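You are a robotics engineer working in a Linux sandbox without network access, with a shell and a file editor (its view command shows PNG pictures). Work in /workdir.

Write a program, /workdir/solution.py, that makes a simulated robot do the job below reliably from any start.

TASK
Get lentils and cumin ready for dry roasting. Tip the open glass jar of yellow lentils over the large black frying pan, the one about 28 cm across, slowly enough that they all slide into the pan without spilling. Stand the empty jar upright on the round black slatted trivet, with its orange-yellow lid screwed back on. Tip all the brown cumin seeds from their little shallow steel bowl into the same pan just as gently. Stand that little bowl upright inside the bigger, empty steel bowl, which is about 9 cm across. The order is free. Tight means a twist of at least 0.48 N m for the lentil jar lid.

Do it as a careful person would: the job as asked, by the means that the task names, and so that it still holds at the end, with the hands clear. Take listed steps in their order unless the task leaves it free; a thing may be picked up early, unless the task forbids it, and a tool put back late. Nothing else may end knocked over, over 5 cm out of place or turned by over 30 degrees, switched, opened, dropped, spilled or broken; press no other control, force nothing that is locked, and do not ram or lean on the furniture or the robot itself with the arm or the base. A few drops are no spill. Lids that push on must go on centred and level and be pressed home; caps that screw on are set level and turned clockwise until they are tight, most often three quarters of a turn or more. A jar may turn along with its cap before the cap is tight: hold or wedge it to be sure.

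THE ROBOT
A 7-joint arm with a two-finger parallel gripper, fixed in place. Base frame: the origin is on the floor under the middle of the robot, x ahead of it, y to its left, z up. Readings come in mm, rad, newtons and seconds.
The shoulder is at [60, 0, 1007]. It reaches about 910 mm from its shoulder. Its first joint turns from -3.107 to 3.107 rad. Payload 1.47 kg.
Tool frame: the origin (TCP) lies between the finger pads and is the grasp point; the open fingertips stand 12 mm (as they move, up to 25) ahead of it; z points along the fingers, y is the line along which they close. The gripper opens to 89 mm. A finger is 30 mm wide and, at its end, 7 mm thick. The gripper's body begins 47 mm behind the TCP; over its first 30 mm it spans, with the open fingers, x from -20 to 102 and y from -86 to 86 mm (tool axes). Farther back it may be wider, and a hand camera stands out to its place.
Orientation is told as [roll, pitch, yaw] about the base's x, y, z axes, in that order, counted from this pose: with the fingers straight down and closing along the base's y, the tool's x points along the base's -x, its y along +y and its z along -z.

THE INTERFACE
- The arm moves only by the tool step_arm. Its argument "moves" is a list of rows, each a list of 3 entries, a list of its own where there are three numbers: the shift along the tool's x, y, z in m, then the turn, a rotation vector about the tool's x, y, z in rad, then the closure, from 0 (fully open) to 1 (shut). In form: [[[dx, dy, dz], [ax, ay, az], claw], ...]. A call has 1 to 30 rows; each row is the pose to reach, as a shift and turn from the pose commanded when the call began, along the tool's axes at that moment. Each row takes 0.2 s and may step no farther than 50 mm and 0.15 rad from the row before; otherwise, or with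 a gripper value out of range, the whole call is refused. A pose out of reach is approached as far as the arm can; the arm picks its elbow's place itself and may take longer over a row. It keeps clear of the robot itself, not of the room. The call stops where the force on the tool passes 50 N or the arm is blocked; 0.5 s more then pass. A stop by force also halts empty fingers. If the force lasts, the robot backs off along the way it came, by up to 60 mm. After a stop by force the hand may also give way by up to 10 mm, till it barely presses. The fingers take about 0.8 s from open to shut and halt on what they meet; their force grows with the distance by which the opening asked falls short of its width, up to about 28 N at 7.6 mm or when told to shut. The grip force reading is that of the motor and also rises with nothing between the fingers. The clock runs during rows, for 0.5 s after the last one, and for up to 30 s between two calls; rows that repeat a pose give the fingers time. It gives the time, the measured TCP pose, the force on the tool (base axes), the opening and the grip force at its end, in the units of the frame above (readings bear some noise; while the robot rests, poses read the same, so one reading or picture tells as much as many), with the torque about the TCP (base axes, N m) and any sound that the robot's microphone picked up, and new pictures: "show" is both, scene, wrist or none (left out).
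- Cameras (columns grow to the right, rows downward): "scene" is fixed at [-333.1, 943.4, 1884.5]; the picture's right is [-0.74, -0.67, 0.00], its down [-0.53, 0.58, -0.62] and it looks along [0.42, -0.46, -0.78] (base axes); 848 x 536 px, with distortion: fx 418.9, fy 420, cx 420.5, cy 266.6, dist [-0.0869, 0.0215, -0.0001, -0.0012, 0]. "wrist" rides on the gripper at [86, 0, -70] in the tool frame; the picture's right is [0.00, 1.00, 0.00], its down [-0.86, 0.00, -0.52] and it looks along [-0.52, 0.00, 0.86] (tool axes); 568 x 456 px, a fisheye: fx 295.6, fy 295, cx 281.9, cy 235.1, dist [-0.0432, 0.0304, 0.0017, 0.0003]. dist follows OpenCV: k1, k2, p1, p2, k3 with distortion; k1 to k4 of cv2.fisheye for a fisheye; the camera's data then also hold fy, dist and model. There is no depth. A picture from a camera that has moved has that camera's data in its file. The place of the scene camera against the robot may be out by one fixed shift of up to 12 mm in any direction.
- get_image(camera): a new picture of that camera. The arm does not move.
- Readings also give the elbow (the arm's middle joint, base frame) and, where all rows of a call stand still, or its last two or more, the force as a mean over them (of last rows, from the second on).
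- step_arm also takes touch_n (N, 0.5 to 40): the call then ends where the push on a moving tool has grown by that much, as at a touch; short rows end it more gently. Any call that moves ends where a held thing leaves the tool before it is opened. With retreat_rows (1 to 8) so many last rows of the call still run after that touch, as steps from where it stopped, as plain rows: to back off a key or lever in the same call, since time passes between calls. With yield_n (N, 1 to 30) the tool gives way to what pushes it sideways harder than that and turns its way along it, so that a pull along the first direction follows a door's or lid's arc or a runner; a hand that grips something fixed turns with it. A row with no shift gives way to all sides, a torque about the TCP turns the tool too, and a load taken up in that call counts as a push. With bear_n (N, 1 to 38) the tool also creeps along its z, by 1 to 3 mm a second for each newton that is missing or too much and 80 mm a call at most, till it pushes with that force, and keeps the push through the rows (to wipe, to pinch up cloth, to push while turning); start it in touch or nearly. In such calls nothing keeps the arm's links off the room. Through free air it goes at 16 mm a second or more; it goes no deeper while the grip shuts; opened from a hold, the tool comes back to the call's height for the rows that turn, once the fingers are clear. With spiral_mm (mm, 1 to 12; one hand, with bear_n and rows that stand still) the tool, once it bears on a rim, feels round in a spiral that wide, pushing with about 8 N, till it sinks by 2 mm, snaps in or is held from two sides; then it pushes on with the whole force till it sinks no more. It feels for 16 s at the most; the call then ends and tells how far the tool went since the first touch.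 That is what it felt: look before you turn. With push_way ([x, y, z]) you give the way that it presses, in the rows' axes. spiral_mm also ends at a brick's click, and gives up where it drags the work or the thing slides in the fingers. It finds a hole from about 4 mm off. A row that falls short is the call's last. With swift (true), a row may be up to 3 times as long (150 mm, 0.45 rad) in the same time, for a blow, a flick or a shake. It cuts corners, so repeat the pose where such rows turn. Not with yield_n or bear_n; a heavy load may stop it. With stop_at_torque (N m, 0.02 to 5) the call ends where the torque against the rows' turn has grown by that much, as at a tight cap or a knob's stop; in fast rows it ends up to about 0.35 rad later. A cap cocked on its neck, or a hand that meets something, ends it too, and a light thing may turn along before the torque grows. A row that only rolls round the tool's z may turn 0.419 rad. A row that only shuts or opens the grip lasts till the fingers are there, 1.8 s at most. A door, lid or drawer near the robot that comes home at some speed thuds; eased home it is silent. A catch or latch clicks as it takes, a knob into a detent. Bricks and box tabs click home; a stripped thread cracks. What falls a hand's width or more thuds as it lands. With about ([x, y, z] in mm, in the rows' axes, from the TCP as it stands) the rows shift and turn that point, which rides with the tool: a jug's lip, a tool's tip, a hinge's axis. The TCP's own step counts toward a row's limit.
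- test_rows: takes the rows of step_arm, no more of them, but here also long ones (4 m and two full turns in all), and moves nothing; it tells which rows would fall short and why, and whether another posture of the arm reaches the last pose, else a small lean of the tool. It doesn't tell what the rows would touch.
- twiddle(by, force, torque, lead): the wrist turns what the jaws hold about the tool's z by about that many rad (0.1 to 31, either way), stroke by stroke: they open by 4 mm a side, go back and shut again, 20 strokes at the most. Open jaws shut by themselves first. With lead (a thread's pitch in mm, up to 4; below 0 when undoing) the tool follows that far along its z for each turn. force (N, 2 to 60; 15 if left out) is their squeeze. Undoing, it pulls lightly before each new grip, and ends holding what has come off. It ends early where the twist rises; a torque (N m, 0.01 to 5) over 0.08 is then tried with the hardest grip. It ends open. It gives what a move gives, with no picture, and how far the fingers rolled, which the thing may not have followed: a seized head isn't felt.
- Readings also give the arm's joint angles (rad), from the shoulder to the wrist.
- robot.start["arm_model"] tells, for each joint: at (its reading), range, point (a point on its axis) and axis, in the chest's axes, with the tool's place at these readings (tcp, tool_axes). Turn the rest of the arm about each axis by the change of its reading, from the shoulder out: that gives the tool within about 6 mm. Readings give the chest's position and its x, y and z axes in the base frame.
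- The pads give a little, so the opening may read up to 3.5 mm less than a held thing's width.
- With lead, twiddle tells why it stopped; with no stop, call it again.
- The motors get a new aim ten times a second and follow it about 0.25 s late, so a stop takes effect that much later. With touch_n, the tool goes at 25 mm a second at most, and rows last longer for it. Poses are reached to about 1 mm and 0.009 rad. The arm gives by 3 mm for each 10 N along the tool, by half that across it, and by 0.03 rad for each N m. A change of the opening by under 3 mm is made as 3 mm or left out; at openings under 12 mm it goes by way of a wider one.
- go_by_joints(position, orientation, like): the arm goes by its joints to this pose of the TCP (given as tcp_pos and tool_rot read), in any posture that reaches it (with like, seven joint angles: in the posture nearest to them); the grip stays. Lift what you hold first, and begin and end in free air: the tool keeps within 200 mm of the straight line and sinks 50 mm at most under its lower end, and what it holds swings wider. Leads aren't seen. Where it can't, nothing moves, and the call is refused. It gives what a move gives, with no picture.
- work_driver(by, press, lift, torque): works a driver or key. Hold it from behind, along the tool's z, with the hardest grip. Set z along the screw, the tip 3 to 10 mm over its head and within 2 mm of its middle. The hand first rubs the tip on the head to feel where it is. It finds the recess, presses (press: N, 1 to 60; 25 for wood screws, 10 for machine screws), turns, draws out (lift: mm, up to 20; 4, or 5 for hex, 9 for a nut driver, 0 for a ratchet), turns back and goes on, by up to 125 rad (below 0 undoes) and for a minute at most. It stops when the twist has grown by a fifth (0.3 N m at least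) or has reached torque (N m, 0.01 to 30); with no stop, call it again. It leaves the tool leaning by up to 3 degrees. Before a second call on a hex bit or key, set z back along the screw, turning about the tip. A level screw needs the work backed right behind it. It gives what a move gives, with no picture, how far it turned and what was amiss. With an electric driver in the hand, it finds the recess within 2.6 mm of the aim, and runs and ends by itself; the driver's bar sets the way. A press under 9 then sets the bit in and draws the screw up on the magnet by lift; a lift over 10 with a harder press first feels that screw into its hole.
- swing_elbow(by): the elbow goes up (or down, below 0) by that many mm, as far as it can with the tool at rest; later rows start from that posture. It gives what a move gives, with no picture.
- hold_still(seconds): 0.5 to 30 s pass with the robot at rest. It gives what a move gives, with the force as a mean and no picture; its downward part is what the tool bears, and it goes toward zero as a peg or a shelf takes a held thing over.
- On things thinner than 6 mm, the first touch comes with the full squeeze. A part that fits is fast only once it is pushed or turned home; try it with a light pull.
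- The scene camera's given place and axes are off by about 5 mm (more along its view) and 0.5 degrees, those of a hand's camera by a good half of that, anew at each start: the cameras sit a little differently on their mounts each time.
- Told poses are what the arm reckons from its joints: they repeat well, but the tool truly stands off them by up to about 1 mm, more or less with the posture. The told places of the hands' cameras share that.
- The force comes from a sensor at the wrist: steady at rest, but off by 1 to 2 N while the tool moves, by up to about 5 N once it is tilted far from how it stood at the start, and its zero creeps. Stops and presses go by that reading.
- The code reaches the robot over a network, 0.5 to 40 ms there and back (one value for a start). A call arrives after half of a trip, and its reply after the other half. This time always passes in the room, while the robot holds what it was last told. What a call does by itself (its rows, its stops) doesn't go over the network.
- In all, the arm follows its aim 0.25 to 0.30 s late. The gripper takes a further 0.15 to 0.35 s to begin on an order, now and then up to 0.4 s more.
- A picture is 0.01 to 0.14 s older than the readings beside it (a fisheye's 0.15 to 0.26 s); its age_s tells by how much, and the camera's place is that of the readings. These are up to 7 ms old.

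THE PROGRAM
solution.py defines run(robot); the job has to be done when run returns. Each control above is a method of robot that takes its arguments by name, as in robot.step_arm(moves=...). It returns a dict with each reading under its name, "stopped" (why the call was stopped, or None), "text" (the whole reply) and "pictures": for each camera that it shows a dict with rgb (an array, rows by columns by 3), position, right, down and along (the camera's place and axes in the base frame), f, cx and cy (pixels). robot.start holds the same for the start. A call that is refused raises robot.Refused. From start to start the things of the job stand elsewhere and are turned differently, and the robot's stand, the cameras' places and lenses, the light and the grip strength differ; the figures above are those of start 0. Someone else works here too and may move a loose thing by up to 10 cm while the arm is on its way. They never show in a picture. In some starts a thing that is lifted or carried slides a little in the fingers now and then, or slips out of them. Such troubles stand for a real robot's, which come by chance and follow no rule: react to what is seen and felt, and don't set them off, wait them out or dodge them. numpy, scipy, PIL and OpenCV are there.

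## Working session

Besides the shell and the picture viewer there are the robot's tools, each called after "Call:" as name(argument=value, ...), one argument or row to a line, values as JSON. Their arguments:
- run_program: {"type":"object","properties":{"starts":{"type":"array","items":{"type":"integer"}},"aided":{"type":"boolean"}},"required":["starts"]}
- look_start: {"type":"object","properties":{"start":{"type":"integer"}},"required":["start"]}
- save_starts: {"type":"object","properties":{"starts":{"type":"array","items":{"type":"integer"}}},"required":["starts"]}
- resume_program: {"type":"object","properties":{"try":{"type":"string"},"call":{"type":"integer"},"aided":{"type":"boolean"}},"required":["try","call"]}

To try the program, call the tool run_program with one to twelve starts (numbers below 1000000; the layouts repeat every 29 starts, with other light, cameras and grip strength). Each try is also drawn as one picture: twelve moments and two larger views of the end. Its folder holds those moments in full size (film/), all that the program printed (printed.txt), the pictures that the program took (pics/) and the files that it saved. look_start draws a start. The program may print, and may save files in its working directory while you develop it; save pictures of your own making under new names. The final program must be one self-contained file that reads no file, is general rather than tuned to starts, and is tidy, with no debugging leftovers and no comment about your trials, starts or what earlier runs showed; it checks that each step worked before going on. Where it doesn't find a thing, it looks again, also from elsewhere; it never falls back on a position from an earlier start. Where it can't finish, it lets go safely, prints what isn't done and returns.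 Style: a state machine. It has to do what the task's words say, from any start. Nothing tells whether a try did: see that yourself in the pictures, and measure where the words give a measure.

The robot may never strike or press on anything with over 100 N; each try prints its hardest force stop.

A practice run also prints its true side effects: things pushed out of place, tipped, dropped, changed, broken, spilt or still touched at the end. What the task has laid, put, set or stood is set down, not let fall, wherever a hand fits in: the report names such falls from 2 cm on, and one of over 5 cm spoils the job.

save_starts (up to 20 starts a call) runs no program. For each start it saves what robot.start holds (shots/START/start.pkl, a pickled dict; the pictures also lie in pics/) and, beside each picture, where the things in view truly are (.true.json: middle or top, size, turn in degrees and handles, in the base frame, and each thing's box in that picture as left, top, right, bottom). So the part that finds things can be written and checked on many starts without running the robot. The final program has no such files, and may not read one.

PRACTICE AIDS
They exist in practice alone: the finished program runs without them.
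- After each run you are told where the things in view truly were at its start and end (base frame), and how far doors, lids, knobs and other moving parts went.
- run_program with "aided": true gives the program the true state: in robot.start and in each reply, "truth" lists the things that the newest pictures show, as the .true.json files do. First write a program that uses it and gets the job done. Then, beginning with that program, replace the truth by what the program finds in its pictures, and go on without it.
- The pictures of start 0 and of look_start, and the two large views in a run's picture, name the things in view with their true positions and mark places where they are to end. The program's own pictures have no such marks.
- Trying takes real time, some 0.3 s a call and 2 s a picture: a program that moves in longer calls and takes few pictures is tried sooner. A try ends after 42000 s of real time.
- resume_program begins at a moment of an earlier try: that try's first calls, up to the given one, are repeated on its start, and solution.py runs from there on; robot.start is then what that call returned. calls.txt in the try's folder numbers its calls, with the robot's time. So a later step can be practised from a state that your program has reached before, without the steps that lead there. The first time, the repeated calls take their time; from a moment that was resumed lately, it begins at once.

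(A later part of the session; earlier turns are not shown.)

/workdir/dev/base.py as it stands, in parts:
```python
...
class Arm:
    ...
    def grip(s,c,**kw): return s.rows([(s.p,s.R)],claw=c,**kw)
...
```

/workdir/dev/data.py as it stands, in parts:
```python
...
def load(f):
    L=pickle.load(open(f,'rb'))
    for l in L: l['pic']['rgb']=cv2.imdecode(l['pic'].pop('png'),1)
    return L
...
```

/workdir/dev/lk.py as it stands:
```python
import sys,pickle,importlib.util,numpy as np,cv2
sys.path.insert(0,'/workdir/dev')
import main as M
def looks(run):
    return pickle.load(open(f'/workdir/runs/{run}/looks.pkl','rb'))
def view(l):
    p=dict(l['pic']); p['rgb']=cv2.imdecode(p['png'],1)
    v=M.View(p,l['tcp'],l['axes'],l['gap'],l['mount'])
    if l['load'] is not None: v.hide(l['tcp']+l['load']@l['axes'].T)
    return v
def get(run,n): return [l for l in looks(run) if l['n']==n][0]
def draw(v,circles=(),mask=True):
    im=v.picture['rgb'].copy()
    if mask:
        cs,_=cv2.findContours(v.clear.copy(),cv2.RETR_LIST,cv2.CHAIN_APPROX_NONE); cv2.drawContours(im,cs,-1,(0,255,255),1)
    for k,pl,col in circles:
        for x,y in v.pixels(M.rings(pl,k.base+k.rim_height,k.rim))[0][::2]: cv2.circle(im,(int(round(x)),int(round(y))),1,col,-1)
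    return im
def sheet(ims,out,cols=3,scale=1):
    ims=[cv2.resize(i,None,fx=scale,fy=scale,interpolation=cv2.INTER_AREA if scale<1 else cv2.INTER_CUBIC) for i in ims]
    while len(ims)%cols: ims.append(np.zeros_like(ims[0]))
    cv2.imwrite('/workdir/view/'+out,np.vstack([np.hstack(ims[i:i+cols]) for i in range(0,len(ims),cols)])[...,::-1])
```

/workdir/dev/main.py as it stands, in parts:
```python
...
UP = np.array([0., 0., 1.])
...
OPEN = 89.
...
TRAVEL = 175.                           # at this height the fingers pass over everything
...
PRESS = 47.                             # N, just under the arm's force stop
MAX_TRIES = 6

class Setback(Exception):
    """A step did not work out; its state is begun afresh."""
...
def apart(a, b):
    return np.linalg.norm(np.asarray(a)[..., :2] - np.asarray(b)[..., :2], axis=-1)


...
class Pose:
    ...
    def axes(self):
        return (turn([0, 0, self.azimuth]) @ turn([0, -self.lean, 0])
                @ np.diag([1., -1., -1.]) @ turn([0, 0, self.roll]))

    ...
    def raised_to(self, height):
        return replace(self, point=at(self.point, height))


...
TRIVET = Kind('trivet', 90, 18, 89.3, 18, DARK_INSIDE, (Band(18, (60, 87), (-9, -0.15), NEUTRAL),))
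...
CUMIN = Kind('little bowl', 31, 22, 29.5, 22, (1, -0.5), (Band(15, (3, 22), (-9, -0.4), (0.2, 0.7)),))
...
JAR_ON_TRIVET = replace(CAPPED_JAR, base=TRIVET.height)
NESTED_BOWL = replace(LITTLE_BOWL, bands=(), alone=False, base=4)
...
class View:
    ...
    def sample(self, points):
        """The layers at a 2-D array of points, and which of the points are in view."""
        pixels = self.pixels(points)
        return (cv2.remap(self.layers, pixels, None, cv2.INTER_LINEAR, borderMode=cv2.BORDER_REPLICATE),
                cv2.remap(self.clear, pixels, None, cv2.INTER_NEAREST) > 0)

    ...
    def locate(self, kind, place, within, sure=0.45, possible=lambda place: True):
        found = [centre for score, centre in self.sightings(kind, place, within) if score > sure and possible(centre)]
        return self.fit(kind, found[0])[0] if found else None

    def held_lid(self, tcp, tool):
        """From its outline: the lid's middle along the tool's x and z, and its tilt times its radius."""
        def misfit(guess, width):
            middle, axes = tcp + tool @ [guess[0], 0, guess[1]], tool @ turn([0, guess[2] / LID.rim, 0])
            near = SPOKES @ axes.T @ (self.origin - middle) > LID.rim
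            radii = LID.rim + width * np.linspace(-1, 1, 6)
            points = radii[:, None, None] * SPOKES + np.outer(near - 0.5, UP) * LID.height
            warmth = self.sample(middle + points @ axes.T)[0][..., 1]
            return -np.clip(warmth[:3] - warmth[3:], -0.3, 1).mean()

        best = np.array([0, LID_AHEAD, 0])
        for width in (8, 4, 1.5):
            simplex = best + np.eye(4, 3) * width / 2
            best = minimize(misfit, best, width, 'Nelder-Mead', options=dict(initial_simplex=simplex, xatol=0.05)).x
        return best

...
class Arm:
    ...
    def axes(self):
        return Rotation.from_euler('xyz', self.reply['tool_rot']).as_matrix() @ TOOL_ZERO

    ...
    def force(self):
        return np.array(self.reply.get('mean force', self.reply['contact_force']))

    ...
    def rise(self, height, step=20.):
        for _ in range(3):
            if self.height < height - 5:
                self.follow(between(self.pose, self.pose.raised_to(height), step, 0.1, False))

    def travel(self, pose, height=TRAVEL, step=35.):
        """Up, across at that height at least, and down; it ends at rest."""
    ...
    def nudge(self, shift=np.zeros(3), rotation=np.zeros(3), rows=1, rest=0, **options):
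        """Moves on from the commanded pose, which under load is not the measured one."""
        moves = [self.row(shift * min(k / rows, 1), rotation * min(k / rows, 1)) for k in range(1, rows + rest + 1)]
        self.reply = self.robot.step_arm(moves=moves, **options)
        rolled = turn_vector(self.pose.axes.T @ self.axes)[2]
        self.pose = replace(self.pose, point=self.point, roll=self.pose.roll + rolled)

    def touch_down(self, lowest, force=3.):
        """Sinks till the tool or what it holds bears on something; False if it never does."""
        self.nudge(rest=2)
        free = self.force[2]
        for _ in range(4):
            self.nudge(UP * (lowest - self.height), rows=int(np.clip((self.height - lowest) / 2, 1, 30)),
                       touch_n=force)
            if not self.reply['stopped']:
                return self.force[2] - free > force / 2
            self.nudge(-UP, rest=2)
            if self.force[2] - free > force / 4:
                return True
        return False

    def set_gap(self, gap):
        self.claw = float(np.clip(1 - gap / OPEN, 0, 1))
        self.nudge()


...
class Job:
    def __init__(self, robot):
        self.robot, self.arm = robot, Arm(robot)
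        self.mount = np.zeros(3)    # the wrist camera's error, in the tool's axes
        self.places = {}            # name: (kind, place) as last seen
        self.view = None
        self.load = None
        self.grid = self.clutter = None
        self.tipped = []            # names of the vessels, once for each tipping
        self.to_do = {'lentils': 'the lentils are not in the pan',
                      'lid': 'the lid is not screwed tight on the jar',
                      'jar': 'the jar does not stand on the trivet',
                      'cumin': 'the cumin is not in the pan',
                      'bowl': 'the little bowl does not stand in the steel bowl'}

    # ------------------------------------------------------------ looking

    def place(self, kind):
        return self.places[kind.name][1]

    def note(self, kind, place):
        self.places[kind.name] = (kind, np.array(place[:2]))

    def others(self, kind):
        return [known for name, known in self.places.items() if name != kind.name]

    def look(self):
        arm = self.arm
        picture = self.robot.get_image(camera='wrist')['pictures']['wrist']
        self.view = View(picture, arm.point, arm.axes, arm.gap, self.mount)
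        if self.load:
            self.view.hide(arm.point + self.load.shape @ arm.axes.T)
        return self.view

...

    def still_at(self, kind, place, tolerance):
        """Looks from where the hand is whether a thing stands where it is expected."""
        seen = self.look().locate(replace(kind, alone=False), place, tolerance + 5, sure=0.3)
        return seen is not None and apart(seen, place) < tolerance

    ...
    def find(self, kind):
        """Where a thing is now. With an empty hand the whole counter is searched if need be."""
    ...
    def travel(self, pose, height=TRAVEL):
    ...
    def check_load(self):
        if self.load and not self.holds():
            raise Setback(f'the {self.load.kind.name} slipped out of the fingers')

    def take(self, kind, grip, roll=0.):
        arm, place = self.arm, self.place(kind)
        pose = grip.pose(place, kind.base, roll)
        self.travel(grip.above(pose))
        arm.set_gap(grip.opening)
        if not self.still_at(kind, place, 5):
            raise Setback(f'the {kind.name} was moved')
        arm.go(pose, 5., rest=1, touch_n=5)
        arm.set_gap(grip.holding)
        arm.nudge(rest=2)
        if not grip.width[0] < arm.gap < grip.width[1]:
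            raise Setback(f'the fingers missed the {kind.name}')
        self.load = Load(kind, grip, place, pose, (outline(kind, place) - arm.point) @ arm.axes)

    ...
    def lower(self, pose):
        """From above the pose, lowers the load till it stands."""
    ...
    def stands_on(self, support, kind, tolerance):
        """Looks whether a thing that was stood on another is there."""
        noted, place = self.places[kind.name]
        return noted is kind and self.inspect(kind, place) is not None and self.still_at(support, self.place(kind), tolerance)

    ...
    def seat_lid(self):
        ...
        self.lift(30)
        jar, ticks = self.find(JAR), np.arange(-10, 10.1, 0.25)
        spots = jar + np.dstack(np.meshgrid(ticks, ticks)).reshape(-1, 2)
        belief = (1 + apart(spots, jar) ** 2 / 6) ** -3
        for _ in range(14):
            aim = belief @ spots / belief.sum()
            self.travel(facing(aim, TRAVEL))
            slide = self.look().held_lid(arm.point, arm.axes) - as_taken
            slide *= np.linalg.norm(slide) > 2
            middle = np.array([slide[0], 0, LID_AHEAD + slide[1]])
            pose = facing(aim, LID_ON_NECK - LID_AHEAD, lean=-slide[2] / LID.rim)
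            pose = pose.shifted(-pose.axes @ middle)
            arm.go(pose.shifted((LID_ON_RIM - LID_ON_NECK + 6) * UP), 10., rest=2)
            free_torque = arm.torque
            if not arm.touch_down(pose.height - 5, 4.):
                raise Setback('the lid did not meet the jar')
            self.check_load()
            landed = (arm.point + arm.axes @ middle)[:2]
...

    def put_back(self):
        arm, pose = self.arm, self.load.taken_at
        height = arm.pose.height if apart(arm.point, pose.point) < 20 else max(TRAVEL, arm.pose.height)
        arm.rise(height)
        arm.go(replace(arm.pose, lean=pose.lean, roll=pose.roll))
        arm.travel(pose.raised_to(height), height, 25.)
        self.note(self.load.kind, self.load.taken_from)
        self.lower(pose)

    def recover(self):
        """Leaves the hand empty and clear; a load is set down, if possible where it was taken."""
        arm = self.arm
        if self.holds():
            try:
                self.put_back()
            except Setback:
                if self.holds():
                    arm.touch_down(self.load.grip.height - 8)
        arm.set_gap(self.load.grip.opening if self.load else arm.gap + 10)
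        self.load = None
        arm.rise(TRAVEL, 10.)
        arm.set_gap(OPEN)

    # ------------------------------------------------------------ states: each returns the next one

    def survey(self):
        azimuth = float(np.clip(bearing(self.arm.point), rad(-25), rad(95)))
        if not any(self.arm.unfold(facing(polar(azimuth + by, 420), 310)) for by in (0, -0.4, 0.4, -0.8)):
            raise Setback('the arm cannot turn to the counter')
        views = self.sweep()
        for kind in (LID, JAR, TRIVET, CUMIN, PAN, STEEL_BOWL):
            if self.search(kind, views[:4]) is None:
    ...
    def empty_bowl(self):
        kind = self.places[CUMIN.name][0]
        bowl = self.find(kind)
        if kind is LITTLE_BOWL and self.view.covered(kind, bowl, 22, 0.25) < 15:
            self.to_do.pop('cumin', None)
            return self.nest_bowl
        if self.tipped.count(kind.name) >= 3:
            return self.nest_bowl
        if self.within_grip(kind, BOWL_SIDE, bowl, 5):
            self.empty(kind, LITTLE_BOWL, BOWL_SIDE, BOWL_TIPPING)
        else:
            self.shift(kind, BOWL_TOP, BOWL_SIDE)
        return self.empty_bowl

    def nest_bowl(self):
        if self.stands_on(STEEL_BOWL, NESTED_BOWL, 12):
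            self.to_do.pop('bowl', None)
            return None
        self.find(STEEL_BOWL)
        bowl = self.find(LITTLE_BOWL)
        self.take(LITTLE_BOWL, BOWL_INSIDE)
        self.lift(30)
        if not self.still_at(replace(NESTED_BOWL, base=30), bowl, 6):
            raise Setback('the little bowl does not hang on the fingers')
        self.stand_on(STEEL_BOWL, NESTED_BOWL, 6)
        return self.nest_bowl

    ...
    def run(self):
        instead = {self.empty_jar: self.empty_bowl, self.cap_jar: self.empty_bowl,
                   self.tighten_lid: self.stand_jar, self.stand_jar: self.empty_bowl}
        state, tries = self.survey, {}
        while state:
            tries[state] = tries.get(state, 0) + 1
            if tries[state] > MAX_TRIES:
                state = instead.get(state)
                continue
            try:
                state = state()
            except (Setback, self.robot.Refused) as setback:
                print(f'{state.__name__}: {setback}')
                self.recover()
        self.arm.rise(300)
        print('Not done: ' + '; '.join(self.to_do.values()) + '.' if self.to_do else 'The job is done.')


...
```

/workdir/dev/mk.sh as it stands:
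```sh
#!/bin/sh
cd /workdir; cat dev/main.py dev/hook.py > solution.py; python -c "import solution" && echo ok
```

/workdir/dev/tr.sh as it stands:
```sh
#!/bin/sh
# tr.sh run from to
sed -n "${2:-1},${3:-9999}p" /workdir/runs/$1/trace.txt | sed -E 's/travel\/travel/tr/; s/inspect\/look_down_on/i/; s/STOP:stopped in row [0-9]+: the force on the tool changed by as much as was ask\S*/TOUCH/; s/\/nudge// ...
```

```bash
cd /workdir; cat > dev/ed.py <<'EOF'
P='/workdir/dev/main.py'
s=open(P).read()
def rep(a,b,n=1):
    global s
    assert s.count(a)==n,(s.count(a),a)
    s=s.replace(a,b)
def cut(a,b,new):
    global s
    i=s.index(a); j=s.index(b,i) if b else len(s)
    s=s[:i]+new+s[j:]
def save(): open(P,'w').write(s)
EOF
cat > /tmp/p.py <<'EOF'
import sys; sys.path.insert(0,'/workdir/dev')
from ed import *
rep("MAX_TRIES = 6","MAX_TRIES = 8")
rep("""            warmth = self.sample(middle + points @ axes.T)[0][..., 1]
            return -np.clip(warmth[:3] - warmth[3:], -0.3, 1).mean()
""","""            bright, warm, _ = np.moveaxis(self.sample(middle + points @ axes.T)[0], -1, 0)
            orange = warm if width > 2 else np.exp(bright) * np.sinh(warm / 2) / 15     # linear for the fine fit
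            return -np.tanh((orange[:3] - orange[3:]).mean(0)).mean()
""")
rep("for width in (8, 4, 1.5):","for width in (8, 3, 1.2):")
rep("            slide *= np.linalg.norm(slide) > 2\n","            slide *= np.abs(slide) > [1.8, 0, 1.6]      # less than that is noise\n")
rep("""        for _ in range(4):
            self.nudge(UP * (lowest - self.height), rows=int(np.clip((self.height - lowest) / 2, 1, 30)),
                       touch_n=force)
""","""        for _ in range(4):
            before = self.height
            self.nudge(UP * (lowest - before), rows=int(np.clip((before - lowest) / 2, 1, 30)), touch_n=force)
""")
rep("""            if self.force[2] - free > force / 4:
""","""            if self.force[2] - free > force / 4 or self.height > before - 0.3:
""")
rep("""    def look(self):
""","""    def look(self, at_load=False):
""")
rep("""        if self.load:
            self.view.hide""","""        if self.load and not at_load:
            self.view.hide""")
rep("""    def still_at(self, kind, place, tolerance):""","""    def still_at(self, kind, place, tolerance, held=False):""")
rep("self.look().locate(replace(kind, alone=False)","self.look(held).locate(replace(kind, alone=False)")
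rep("replace(NESTED_BOWL, base=30), bowl, 6)","replace(NESTED_BOWL, base=30), bowl, 9, held=True)")
rep("""        arm.set_gap(grip.opening)
        if not self.still_at(kind, place, 5):
            raise Setback(f'the {kind.name} was moved')
""","""        if not self.still_at(kind, place, 5):
            raise Setback(f'the {kind.name} was moved')
        arm.set_gap(grip.opening)
""")
cut("    def put_back(self):","    # ------------------------------------------------------------ states",'''    def put_back(self):
        arm, pose = self.arm, self.load.taken_at
        height = arm.pose.height if apart(arm.point, pose.point) < 20 else max(TRAVEL, arm.pose.height)
        self.travel(replace(arm.pose, lean=pose.lean, roll=pose.roll).raised_to(height), height)
        self.travel(pose.raised_to(height), height)
        self.note(self.load.kind, self.load.taken_from)
        self.lower(pose)

    def recover(self):
        """Leaves the hand empty and clear; a load is set down, if possible where it was taken."""
        arm = self.arm
        if self.load:
            try:
                self.check_load()
                self.put_back()
            except Setback:
                if arm.gap > 20:
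                    arm.touch_down(self.load.grip.height - 8)
        arm.set_gap(self.load.grip.opening if self.load else arm.gap + 10)
        self.load = None
        arm.rise(TRAVEL, 10.)
        arm.set_gap(OPEN)

''')
cut("        self.to_do = {","\n    # ------------------------------------------------------------ looking","        self.done = set()           # keys of GOALS\n")
rep("MAX_TRIES = 8\n","""MAX_TRIES = 8
GOALS = {'lentils': 'the lentils in the pan',
         'lid': 'the lid screwed tight on the jar',
         'jar': 'the jar on the trivet',
         'cumin': 'the cumin in the pan',
         'bowl': 'the little bowl in the steel bowl'}
""")
for k in ('lentils','lid','jar','cumin','bowl'):
    rep("self.to_do.pop('%s', None)"%k,"self.done.add('%s')"%k)
rep("""        kind = self.places[CUMIN.name][0]
        bowl = self.find(kind)
""","""        kind = self.places[CUMIN.name][0]
        if kind is NESTED_BOWL:
            return self.nest_bowl
        bowl = self.find(kind)
""")
rep("""            self.done.add('bowl')
            return None
""","""            self.done.add('bowl')
            return self.review
""")
rep("""        return self.nest_bowl

    # ------------------------------------------------------------ the state machine""","""        return self.nest_bowl

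    def review(self):
        if 'jar' in self.done and not self.stands_on(TRIVET, JAR_ON_TRIVET, 45):
            self.done -= {'jar', 'bowl'}
            return self.stand_jar
        return None

    # ------------------------------------------------------------ the state machine""")
rep("""        print('Not done: ' + '; '.join(self.to_do.values()) + '.' if self.to_do else 'The job is done.')
""","""        left = [words for goal, words in GOALS.items() if goal not in self.done]
        print(f"Not done: {'; '.join(left)}." if left else 'The job is done.')
""")
save()
EOF
python /tmp/p.py && dev/mk.sh; cat > /tmp/c.py <<'EOF'
import sys; sys.path.insert(0,'/workdir/dev')
from lk import *
for s in (1,3,4,5,6,7):
    L=[l for l in looks(f'035_start{s}') if l['tag'].startswith('cap_jar') and l['load'] is not None]
    P=[view(l).held_lid(l['tcp'],l['axes']) for l in L]
    print(s,P[0].round(1),[(p-P[0]).round(1).tolist() for p in P[1:]])
EOF
python /tmp/c.py
```

```text
ok
1 [ 0.5 14.  -0.7] [[0.6, 0.2, -0.0], [-0.6, 0.0, -0.2], [-0.1, 0.0, -1.0]]
3 [-0.6 13.5  0.1] [[0.5, 1.3, -0.9], [0.6, 1.1, -1.0]]
4 [-0.8 14.3  0. ] [[-1.3, -0.2, -0.3], [-1.3, 0.4, -0.2]]
5 [ 0.8 12.4  0.1] [[-0.8, 0.9, -0.4], [-0.5, 0.2, -0.3]]
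6 [-1.3 14.5 -0.1] [[-0.6, -0.4, -0.6], [-0.3, -0.2, -0.1]]
7 [-1.5 13.8 -0.2] [[-0.4, 0.0, -0.3], [-0.2, -0.3, -0.0]]
```

Call:
run_program(
  starts=[8,9,10,11,12,13,14,15],
  aided=true,
)

```text
start 8: the program ran to its end; ended at 423 s after 232 calls; force stops 0; side effects: none; picture: runs/036_start8/film.png
truly, at the start (base frame, mm): lentil jar middle [367.0, 288.0, 976.0], turned 76.0 degrees; frying pan middle [-27.0, 734.0, 958.0], turned 135.0 degrees; trivet middle [545.0, 162.0, 924.0], turned -102.0 degrees; cumin bowl middle [245.0, 553.0, 926.0], turned 123.0 degrees; steel serving bowl middle [186.0, 422.0, 935.0], turned 25.0 degrees; lentil jar lid middle [297.0, 368.0, 922.0], turned -45.0 degrees
truly, at the end (base frame, mm): lentil jar middle [546.0, 162.0, 994.0], turned -1.0 degrees; frying pan middle [-27.0, 734.0, 958.0], turned 135.0 degrees; trivet middle [545.0, 162.0, 924.0], turned -102.0 degrees; cumin bowl middle [184.0, 422.0, 930.0], turned 118.0 degrees; steel serving bowl middle [186.0, 422.0, 935.0], turned 25.0 degrees; lentil jar lid middle [546.0, 162.0, 1052.0], turned -93.0 degrees; garam masala cup middle [614.0, 401.0, 937.0], turned -45.0 degrees; salt cup middle [671.0, 371.0, 937.0], turned -45.0 degrees; spare spice cup middle [668.0, 435.0, 937.0], turned -45.0 degrees; ground coriander cup middle [612.0, 465.0, 937.0], turned -45.0 degrees; round spice box middle [668.0, 435.0, 943.0], turned -45.0 degrees
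truly, parts that move: top right drawer unit pan drawer slides from 0 (shut) to 475 (open) mm: 0 at the start, 0 to 0 on the way, 0 at the end; front right knob turns from 0 (shut) to 180 (open) degrees: 0 at the start, 0 to 0 on the way, 0 at the end; front right coil turns from 0 (shut) to 100 (open) degrees: -0 at the start, -0 to -0 on the way, -0 at the end; back right knob turns from 0 (shut) to 180 (open) degrees: 0 at the start, 0 to 0 on the way, 0 at the end; back left knob turns from 0 (shut) to 180 (open) degrees: 0 at the start, 0 to 0 on the way, 0 at the end
The lid took 0.62 N m.
The job is done.

start 9: the program ran to its end; ended at 457 s after 255 calls; force stops 0; side effects: none; picture: runs/036_start9/film.png
truly, at the start (base frame, mm): lentil jar middle [484.0, 343.0, 976.0], turned -59.0 degrees; frying pan middle [8.0, 769.0, 958.0], turned 135.0 degrees; trivet middle [596.0, 190.0, 924.0], turned -174.0 degrees; cumin bowl middle [263.0, 615.0, 926.0], turned 145.0 degrees; steel serving bowl middle [191.0, 531.0, 935.0], turned 116.0 degrees; lentil jar lid middle [332.0, 403.0, 922.0], turned -45.0 degrees
truly, at the end (base frame, mm): lentil jar middle [597.0, 191.0, 994.0], turned -133.0 degrees; frying pan middle [8.0, 769.0, 958.0], turned 135.0 degrees; trivet middle [596.0, 190.0, 924.0], turned -174.0 degrees; cumin bowl middle [190.0, 530.0, 930.0], turned 151.0 degrees; steel serving bowl middle [191.0, 531.0, 935.0], turned 116.0 degrees; lentil jar lid middle [597.0, 191.0, 1052.0], turned -33.0 degrees; garam masala cup middle [649.0, 436.0, 937.0], turned -45.0 degrees; salt cup middle [706.0, 407.0, 937.0], turned -45.0 degrees; spare spice cup middle [703.0, 471.0, 937.0], turned -45.0 degrees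; round spice box middle [703.0, 471.0, 943.0], turned -45.0 degrees; ground coriander cup middle [647.0, 500.0, 937.0], turned -45.0 degrees; turmeric cup middle [760.0, 441.0, 937.0], turned -45.0 degrees
truly, parts that move: top right drawer unit pan drawer slides from 0 (shut) to 475 (open) mm: 0 at the start, 0 to 0 on the way, 0 at the end; front right knob turns from 0 (shut) to 180 (open) degrees: 0 at the start, 0 to 0 on the way, 0 at the end; front right coil turns from 0 (shut) to 100 (open) degrees: -0 at the start, -0 to -0 on the way, -0 at the end; back right knob turns from 0 (shut) to 180 (open) degrees: 0 at the start, 0 to 0 on the way, 0 at the end; back left knob turns from 0 (shut) to 180 (open) degrees: 0 at the start, 0 to 0 on the way, 0 at the end
The lid took 0.62 N m.
nest_bowl: the little bowl is not to be seen
The job is done.

start 10: the program ran to its end; ended at 442 s after 247 calls; force stops 0; side effects: none; picture: runs/036_start10/film.png
truly, at the start (base frame, mm): lentil jar middle [346.0, 250.0, 976.0], turned -20.0 degrees; frying pan middle [-27.0, 734.0, 958.0], turned 135.0 degrees; trivet middle [641.0, 99.0, 924.0], turned -118.0 degrees; cumin bowl middle [431.0, 383.0, 926.0], turned -159.0 degrees; steel serving bowl middle [225.0, 549.0, 935.0], turned 129.0 degrees; lentil jar lid middle [297.0, 368.0, 922.0], turned -45.0 degrees
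truly, at the end (base frame, mm): lentil jar middle [641.0, 99.0, 994.0], turned -99.0 degrees; frying pan middle [-27.0, 734.0, 958.0], turned 135.0 degrees; trivet middle [641.0, 99.0, 924.0], turned -118.0 degrees; cumin bowl middle [224.0, 549.0, 930.0], turned -130.0 degrees; steel serving bowl middle [225.0, 549.0, 935.0], turned 130.0 degrees; lentil jar lid middle [641.0, 99.0, 1052.0], turned -43.0 degrees; salt cup middle [671.0, 371.0, 937.0], turned -45.0 degrees; garam masala cup middle [614.0, 401.0, 937.0], turned -45.0 degrees; turmeric cup middle [725.0, 405.0, 937.0], turned -45.0 degrees
truly, parts that move: top right drawer unit pan drawer slides from 0 (shut) to 475 (open) mm: 0 at the start, 0 to 0 on the way, 0 at the end; front right knob turns from 0 (shut) to 180 (open) degrees: 0 at the start, 0 to 0 on the way, 0 at the end; front right coil turns from 0 (shut) to 100 (open) degrees: -0 at the start, -0 to -0 on the way, -0 at the end; back right knob turns from 0 (shut) to 180 (open) degrees: 0 at the start, 0 to 0 on the way, 0 at the end; back left knob turns from 0 (shut) to 180 (open) degrees: 0 at the start, 0 to 0 on the way, 0 at the end
The lid took 0.62 N m.
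The job is done.

start 11: the program ran to its end; ended at 429 s after 236 calls; force stops 0; side effects: none; picture: runs/036_start11/film.png
truly, at the start (base frame, mm): lentil jar middle [482.0, -19.0, 976.0], turned -101.0 degrees; frying pan middle [450.0, 588.0, 958.0], turned 90.0 degrees; trivet middle [483.0, -272.0, 924.0], turned 45.0 degrees; cumin bowl middle [562.0, 163.0, 926.0], turned -87.0 degrees; steel serving bowl middle [422.0, 209.0, 935.0], turned 167.0 degrees
truly, at the end (base frame, mm): lentil jar middle [484.0, -271.0, 994.0], turned 176.0 degrees; frying pan middle [450.0, 588.0, 958.0], turned 90.0 degrees; trivet middle [483.0, -272.0, 924.0], turned 45.0 degrees; cumin bowl middle [422.0, 210.0, 930.0], turned -75.0 degrees; steel serving bowl middle [422.0, 209.0, 935.0], turned 167.0 degrees; lentil jar lid middle [484.0, -271.0, 1052.0], turned -179.0 degrees; salt cup middle [686.0, -162.0, 937.0], turned -90.0 degrees; garam masala cup middle [668.0, -101.0, 937.0], turned -90.0 degrees; turmeric cup middle [749.0, -176.0, 937.0], turned -90.0 degrees; spare spice cup middle [730.0, -115.0, 937.0], turned -90.0 degrees; round spice box middle [730.0, -115.0, 943.0], turned -90.0 degrees; ground coriander cup middle [711.0, -54.0, 937.0], turned -90.0 degrees
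truly, parts that move: top right drawer unit pan drawer slides from 0 (shut) to 475 (open) mm: 0 at the start, 0 to 0 on the way, 0 at the end; front right knob turns from 0 (shut) to 180 (open) degrees: 0 at the start, 0 to 0 on the way, 0 at the end; front right coil turns from 0 (shut) to 100 (open) degrees: -0 at the start, -0 to -0 on the way, -0 at the end; back right knob turns from 0 (shut) to 180 (open) degrees: 0 at the start, 0 to 0 on the way, 0 at the end; back left knob turns from 0 (shut) to 180 (open) degrees: 0 at the start, 0 to 0 on the way, 0 at the end
The lid took 0.62 N m.
The job is done.

start 12: the program ran to its end; ended at 464 s after 256 calls; force stops 0; side effects: none; picture: runs/036_start12/film.png
truly, at the start (base frame, mm): lentil jar middle [464.0, 415.0, 976.0], turned -46.0 degrees; frying pan middle [-27.0, 805.0, 958.0], turned 135.0 degrees; trivet middle [561.0, 246.0, 924.0], turned 172.0 degrees; cumin bowl middle [282.0, 552.0, 926.0], turned 139.0 degrees; steel serving bowl middle [190.0, 492.0, 935.0], turned 12.0 degrees
truly, at the end (base frame, mm): lentil jar middle [562.0, 247.0, 994.0], turned -128.0 degrees; frying pan middle [-27.0, 805.0, 958.0], turned 135.0 degrees; trivet middle [561.0, 246.0, 924.0], turned 172.0 degrees; cumin bowl middle [190.0, 492.0, 930.0], turned 150.0 degrees; steel serving bowl middle [190.0, 492.0, 935.0], turned 12.0 degrees; lentil jar lid middle [562.0, 247.0, 1052.0], turned -91.0 degrees; garam masala cup middle [614.0, 472.0, 937.0], turned -45.0 degrees; salt cup middle [670.0, 442.0, 937.0], turned -45.0 degrees; spare spice cup middle [668.0, 506.0, 937.0], turned -45.0 degrees; round spice box middle [668.0, 506.0, 943.0], turned -45.0 degrees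; ground coriander cup middle [611.0, 536.0, 937.0], turned -45.0 degrees; turmeric cup middle [725.0, 476.0, 937.0], turned -45.0 degrees
truly, parts that move: front right knob turns from 0 (shut) to 180 (open) degrees: 0 at the start, 0 to 0 on the way, 0 at the end; front right coil turns from 0 (shut) to 100 (open) degrees: -0 at the start, -0 to -0 on the way, -0 at the end; back right knob turns from 0 (shut) to 180 (open) degrees: 0 at the start, 0 to 0 on the way, 0 at the end; back left knob turns from 0 (shut) to 180 (open) degrees: 0 at the start, 0 to 0 on the way, 0 at the end; top right drawer unit pan drawer slides from 0 (shut) to 475 (open) mm: 0 at the start, 0 to 0 on the way, 0 at the end
The lid took 0.64 N m.
nest_bowl: the little bowl does not hang on the fingers
The job is done.

start 13: the program ran to its end; ended at 401 s after 215 calls; force stops 0; side effects: none; picture: runs/036_start13/film.png
truly, at the start (base frame, mm): lentil jar middle [448.0, 296.0, 976.0], turned -33.0 degrees; frying pan middle [-27.0, 734.0, 958.0], turned 135.0 degrees; trivet middle [566.0, 133.0, 924.0], turned 66.0 degrees; cumin bowl middle [246.0, 540.0, 926.0], turned -99.0 degrees; steel serving bowl middle [179.0, 449.0, 935.0], turned -130.0 degrees; lentil jar lid middle [297.0, 368.0, 922.0], turned -45.0 degrees
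truly, at the end (base frame, mm): lentil jar middle [565.0, 133.0, 994.0], turned -115.0 degrees; frying pan middle [-27.0, 734.0, 958.0], turned 135.0 degrees; trivet middle [566.0, 133.0, 924.0], turned 66.0 degrees; cumin bowl middle [179.0, 450.0, 930.0], turned -90.0 degrees; steel serving bowl middle [179.0, 449.0, 935.0], turned -130.0 degrees; lentil jar lid middle [565.0, 133.0, 1052.0], turned -41.0 degrees; salt cup middle [671.0, 371.0, 937.0], turned -45.0 degrees; garam masala cup middle [614.0, 401.0, 937.0], turned -45.0 degrees
truly, parts that move: top right drawer unit pan drawer slides from 0 (shut) to 475 (open) mm: 0 at the start, 0 to 0 on the way, 0 at the end; front right knob turns from 0 (shut) to 180 (open) degrees: 0 at the start, 0 to 0 on the way, 0 at the end; front right coil turns from 0 (shut) to 100 (open) degrees: -0 at the start, -0 to -0 on the way, -0 at the end; back right knob turns from 0 (shut) to 180 (open) degrees: 0 at the start, 0 to 0 on the way, 0 at the end; back left knob turns from 0 (shut) to 180 (open) degrees: 0 at the start, 0 to 0 on the way, 0 at the end
The lid took 0.62 N m.
The job is done.

start 14: the program ran to its end; ended at 426 s after 225 calls; force stops 0; side effects: none; picture: runs/036_start14/film.png
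truly, at the start (base frame, mm): lentil jar middle [555.0, 366.0, 976.0], turned -9.0 degrees; frying pan middle [44.0, 734.0, 958.0], turned 135.0 degrees; trivet middle [721.0, 36.0, 924.0], turned -111.0 degrees; cumin bowl middle [449.0, 465.0, 926.0], turned 0.0 degrees; steel serving bowl middle [239.0, 447.0, 935.0], turned -39.0 degrees; lentil jar lid middle [368.0, 368.0, 922.0], turned -45.0 degrees
truly, at the end (base frame, mm): lentil jar middle [721.0, 36.0, 994.0], turned -96.0 degrees; frying pan middle [44.0, 734.0, 958.0], turned 135.0 degrees; trivet middle [721.0, 36.0, 924.0], turned -111.0 degrees; cumin bowl middle [238.0, 447.0, 930.0], turned 23.0 degrees; steel serving bowl middle [239.0, 447.0, 935.0], turned -39.0 degrees; lentil jar lid middle [721.0, 36.0, 1052.0], turned -72.0 degrees; salt cup middle [741.0, 371.0, 937.0], turned -45.0 degrees
truly, parts that move: top right drawer unit pan drawer slides from 0 (shut) to 475 (open) mm: 0 at the start, 0 to 0 on the way, 0 at the end; front right knob turns from 0 (shut) to 180 (open) degrees: 0 at the start, 0 to 0 on the way, 0 at the end; front right coil turns from 0 (shut) to 100 (open) degrees: -0 at the start, -0 to -0 on the way, -0 at the end; back right knob turns from 0 (shut) to 180 (open) degrees: 0 at the start, 0 to 0 on the way, 0 at the end; back left knob turns from 0 (shut) to 180 (open) degrees: 0 at the start, 0 to 0 on the way, 0 at the end
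The lid took 0.62 N m.
The job is done.

start 15: the program ran to its end; ended at 778 s after 452 calls; force stops 0; side effects: lentil jar/cap on the floor; lentil jar broken; picture: runs/036_start15/film.png
truly, at the start (base frame, mm): lentil jar middle [496.0, 330.0, 976.0], turned 69.0 degrees; frying pan middle [8.0, 769.0, 958.0], turned 135.0 degrees; trivet middle [629.0, 190.0, 924.0], turned -30.0 degrees; cumin bowl middle [191.0, 471.0, 926.0], turned -83.0 degrees; steel serving bowl middle [253.0, 577.0, 935.0], turned 25.0 degrees; lentil jar lid middle [332.0, 403.0, 922.0], turned -45.0 degrees
truly, at the end (base frame, mm): lentil jar middle [9763.0, 1974.0, -60000.0], turned 42.0 degrees; frying pan middle [8.0, 769.0, 958.0], turned 135.0 degrees; trivet middle [630.0, 190.0, 924.0], turned -30.0 degrees; cumin bowl middle [291.0, 523.0, 930.0], turned -98.0 degrees; steel serving bowl middle [293.0, 524.0, 935.0], turned 24.0 degrees; dried chilli middle [359.0, 667.0, 922.0], turned -31.0 degrees; quarter teaspoon middle [482.0, 594.0, 916.0], turned -113.0 degrees; chilli plate middle [371.0, 704.0, 923.0], turned -45.0 degrees; dried chilli middle [402.0, 698.0, 922.0], turned 73.0 degrees; dried chilli middle [349.0, 734.0, 922.0], turned 35.0 degrees; dried chilli middle [370.0, 716.0, 923.0], turned -149.0 degrees; measuring teaspoon middle [524.0, 565.0, 917.0], turned -107.0 degrees
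truly, parts that move: top right drawer unit pan drawer slides from 0 (shut) to 475 (open) mm: 0 at the start, 0 to 0 on the way, 0 at the end; front right knob turns from 0 (shut) to 180 (open) degrees: 0 at the start, 0 to 0 on the way, 0 at the end; front right coil turns from 0 (shut) to 100 (open) degrees: -0 at the start, -0 to -0 on the way, -0 at the end; back right knob turns from 0 (shut) to 180 (open) degrees: 0 at the start, 0 to 0 on the way, 0 at the end; back left knob turns from 0 (shut) to 180 (open) degrees: 0 at the start, 0 to 0 on the way, 0 at the end
empty_jar: the jar slipped out of the fingers
The lid took 0.62 N m.
stand_jar: the arm did not get there: stopped in row 7: the held thing left the tool; the commanded pose is now the measured one
stand_jar: the jar is not to be seen
stand_jar: the arm did not get there: out of reach
stand_jar: the arm did not get there: out of reach
stand_jar: the arm did not get there: out of reach
stand_jar: the arm did not get there: out of reach
stand_jar: the arm did not get there: out of reach
stand_jar: the arm did not get there: out of reach
Not done: the jar on the trivet.
```

```bash
cd /workdir; python dev/ev.py 036 | cut -c1-200; n=$(grep -n "left the tool" runs/036_start15/trace.txt | tail -1 | cut -d: -f1); W=240 dev/tr.sh 036_start15 $((n-14)) $((n+8)) | sed -E 's/ q\[[^]]*\]//; s/stand_jar\///'; grep "out of\|recover" runs/036_start15/trace.txt | sed -n 7,9p | cut -c1-200; grep -B2 "recover/set_gap" runs/036_start15/trace.txt | tail -7 | cut -c1-220
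```

```text
036_start10 lid touches 2
  81 MOVE jar [449 283]->[503 222] in empty_jar/find/inspect/look_down_on/travel/travel/go dist 172->126
036_start11 lid touches 1
036_start12 lid touches 1
  205 MOVE cumin [348 480]->[292 443] in nest_bowl/take/go dist 84->24
036_start13 lid touches 1
036_start14 lid touches 2
036_start15 lid touches 7
  41 SLIP empty_jar/empty/pour/travel/rise h156 jar [497, 328, 976] y68 t0
  46 MOVE jar [497 328]->[485 326] in recover/rise dist 72->112
  201 SLIP stand_jar/stand_on/find/inspect/look_down_on/travel/travel/go h175 jar [489, 139, 954] y46 t90; lid [530, 99, 954] y46 t90
  391 MOVE steel [253 577]->[289 521] in empty_bowl/empty/take/go dist 150->133
036_start8 lid touches 1
036_start9 lid touches 1
187 331s find/i/travel/rise [477.9,311.0,1090.0] F[-0.2,-0.1,1.1] T0.02 g88.4   | 
188 338s find/i/tr/go [574.4,172.0,1090.5] F[-0.1,-0.2,0.3] T0.03 g88.4   | 
189 look find/i/look 
190 340s find/i/tr/go [431.9,275.4,1089.1] F[-0.4,-0.1,0.2] T0.03 g88.4   | 
191 look find/i/look 
192 341s take/tr/go [467.3,302.5,1090.4] F[-0.1,-0.3,0.6] T0.01 g88.4   | 
193 342s take/tr/go [466.9,302.3,1086.8] F[-0.1,-0.2,0.3] T0.02 g88.4   | 
194 look take/still_at/look 
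195 343s take/set_gap [466.9,302.3,1086.9] F[-0.0,-0.1,0.3] T0.02 g88.4   | 
196 347s take/go [475.0,307.2,1011.7] F[-0.3,-0.3,0.4] T0.02 g88.4   | 
197 349s take/set_gap [474.8,308.1,1012.5] F[-1.1,-0.3,1.7] T0.02 g77.7   | 
198 350s take [474.8,308.1,1012.5] F[-1.0,-0.2,2.8] T0.01 g77.7   | 
199 352s lift/go [475.4,307.5,1041.9] F[-0.1,-0.3,-2.5] T0.02 g77.7   | jar [480,309,1006] y5 t0; lid [480,309,1064] y-17 t0
200 353s stand_on/find/i/travel/rise [474.6,307.8,1089.6] F[0.1,-0.3,-2.6] T0.02 g77.7   | jar [479,310,1053] y5 t0; lid [479,310,1111] y-17 t0
201 355s stand_on/find/i/tr/go [529.7,210.7,1089.6] F[0.3,-0.4,0.2] T0.02 g67.6 STOP:stopped in row 7: the held thing left the tool; the commanded pose is   | jar [489,139,954] y46 t90; lid [530,9
202 356s recover/touch_down [529.5,210.3,1089.7] F[0.2,-0.2,0.5] T0.02 g0.0  ['heard: crash,thud,thud'] | jar [9763,1974,-60000] y42 t90
203 362s recover/touch_down [529.6,210.5,1003.3] F[0.2,-0.3,0.4] T0.03 g0.0   | 
204 364s recover/set_gap [529.6,210.5,1003.5] F[0.1,-0.3,0.4] T0.03 g88.8   | 
205 367s recover/rise [529.5,210.1,1090.2] F[0.0,-0.4,0.3] T0.02 g88.8   | 
206 368s recover/set_gap [529.6,210.3,1090.2] F[-0.2,-0.3,0.3] T0.02 g88.8   | 
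207 369s find/i/tr/go [574.1,172.1,1089.9] F[0.2,-0.7,0.3] T0.03 g88.8   | 
208 look find/i/look 
209 371s find/i/tr/go [432.5,276.9,1089.9] F[-0.2,-0.2,0.3] T0.05 g88.8   | 
202 356s recover/touch_down/nudge [529.5, 210.3, 1089.7] F[0.2, -0.2, 0.5] T0.02 g0.0 q[0.7, -0.2, -0.3, 2.0, -0.0, 1.0, 0.0]  ['heard: crash, thud, thud'] | jar [9763, 1974, -60000] y42 t90
203 362s recover/touch_down/nudge [529.6, 210.5, 1003.3] F[0.2, -0.3, 0.4] T0.03 g0.0 q[0.7, -0.1, -0.3, 2.2, -0.0, 0.7, 0.0]   | 
204 364s recover/set_gap/nudge [529.6, 210.5, 1003.5] F[0.1, -0.3, 0.4] T0.03 g88.8 q[0.7, -0.1, -0.3, 2.2, -0.0, 0.7, 0.0]   | 
344 596s recover/set_gap/nudge [659.8, 428.2, 1089.4] F[0.2, -0.4, 0.2] T0.04 g88.8 q[0.7, 1.0, -0.4, 0.4, 0.3, 1.5, -0.1]   | 
345 596s recover/set_gap/nudge [659.8, 428.2, 1089.4] F[0.1, -0.4, 0.2] T0.04 g88.8 q[0.7, 1.0, -0.4, 0.4, 0.3, 1.5, -0.1]   | 
--
379 look stand_jar/find/search/inspect/look_down_on/look 
380 657s stand_jar/find/search/inspect/look_down_on/travel/travel/go [685.2, 391.6, 1089.1] F[0.5, -0.3, 0.1] T0.03 g88.8 q[0.6, 0.9, -0.4, 0.4, 0.3, 1.5, -0.1]  ['out of reach, approached as far as the arm can: row 5 (r
381 658s recover/set_gap/nudge [684.9, 391.7, 1089.6] F[0.5, -0.2, 0.3] T0.03 g88.8 q[0.6, 0.9, -0.4, 0.4, 0.3, 1.5, -0.1]   | 
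382 658s recover/set_gap/nudge [684.7, 391.5, 1089.8] F[0.5, -0.1, 0.3] T0.03 g88.8 q[0.6, 0.9, -0.4, 0.4, 0.3, 1.5, -0.1]   | 
```

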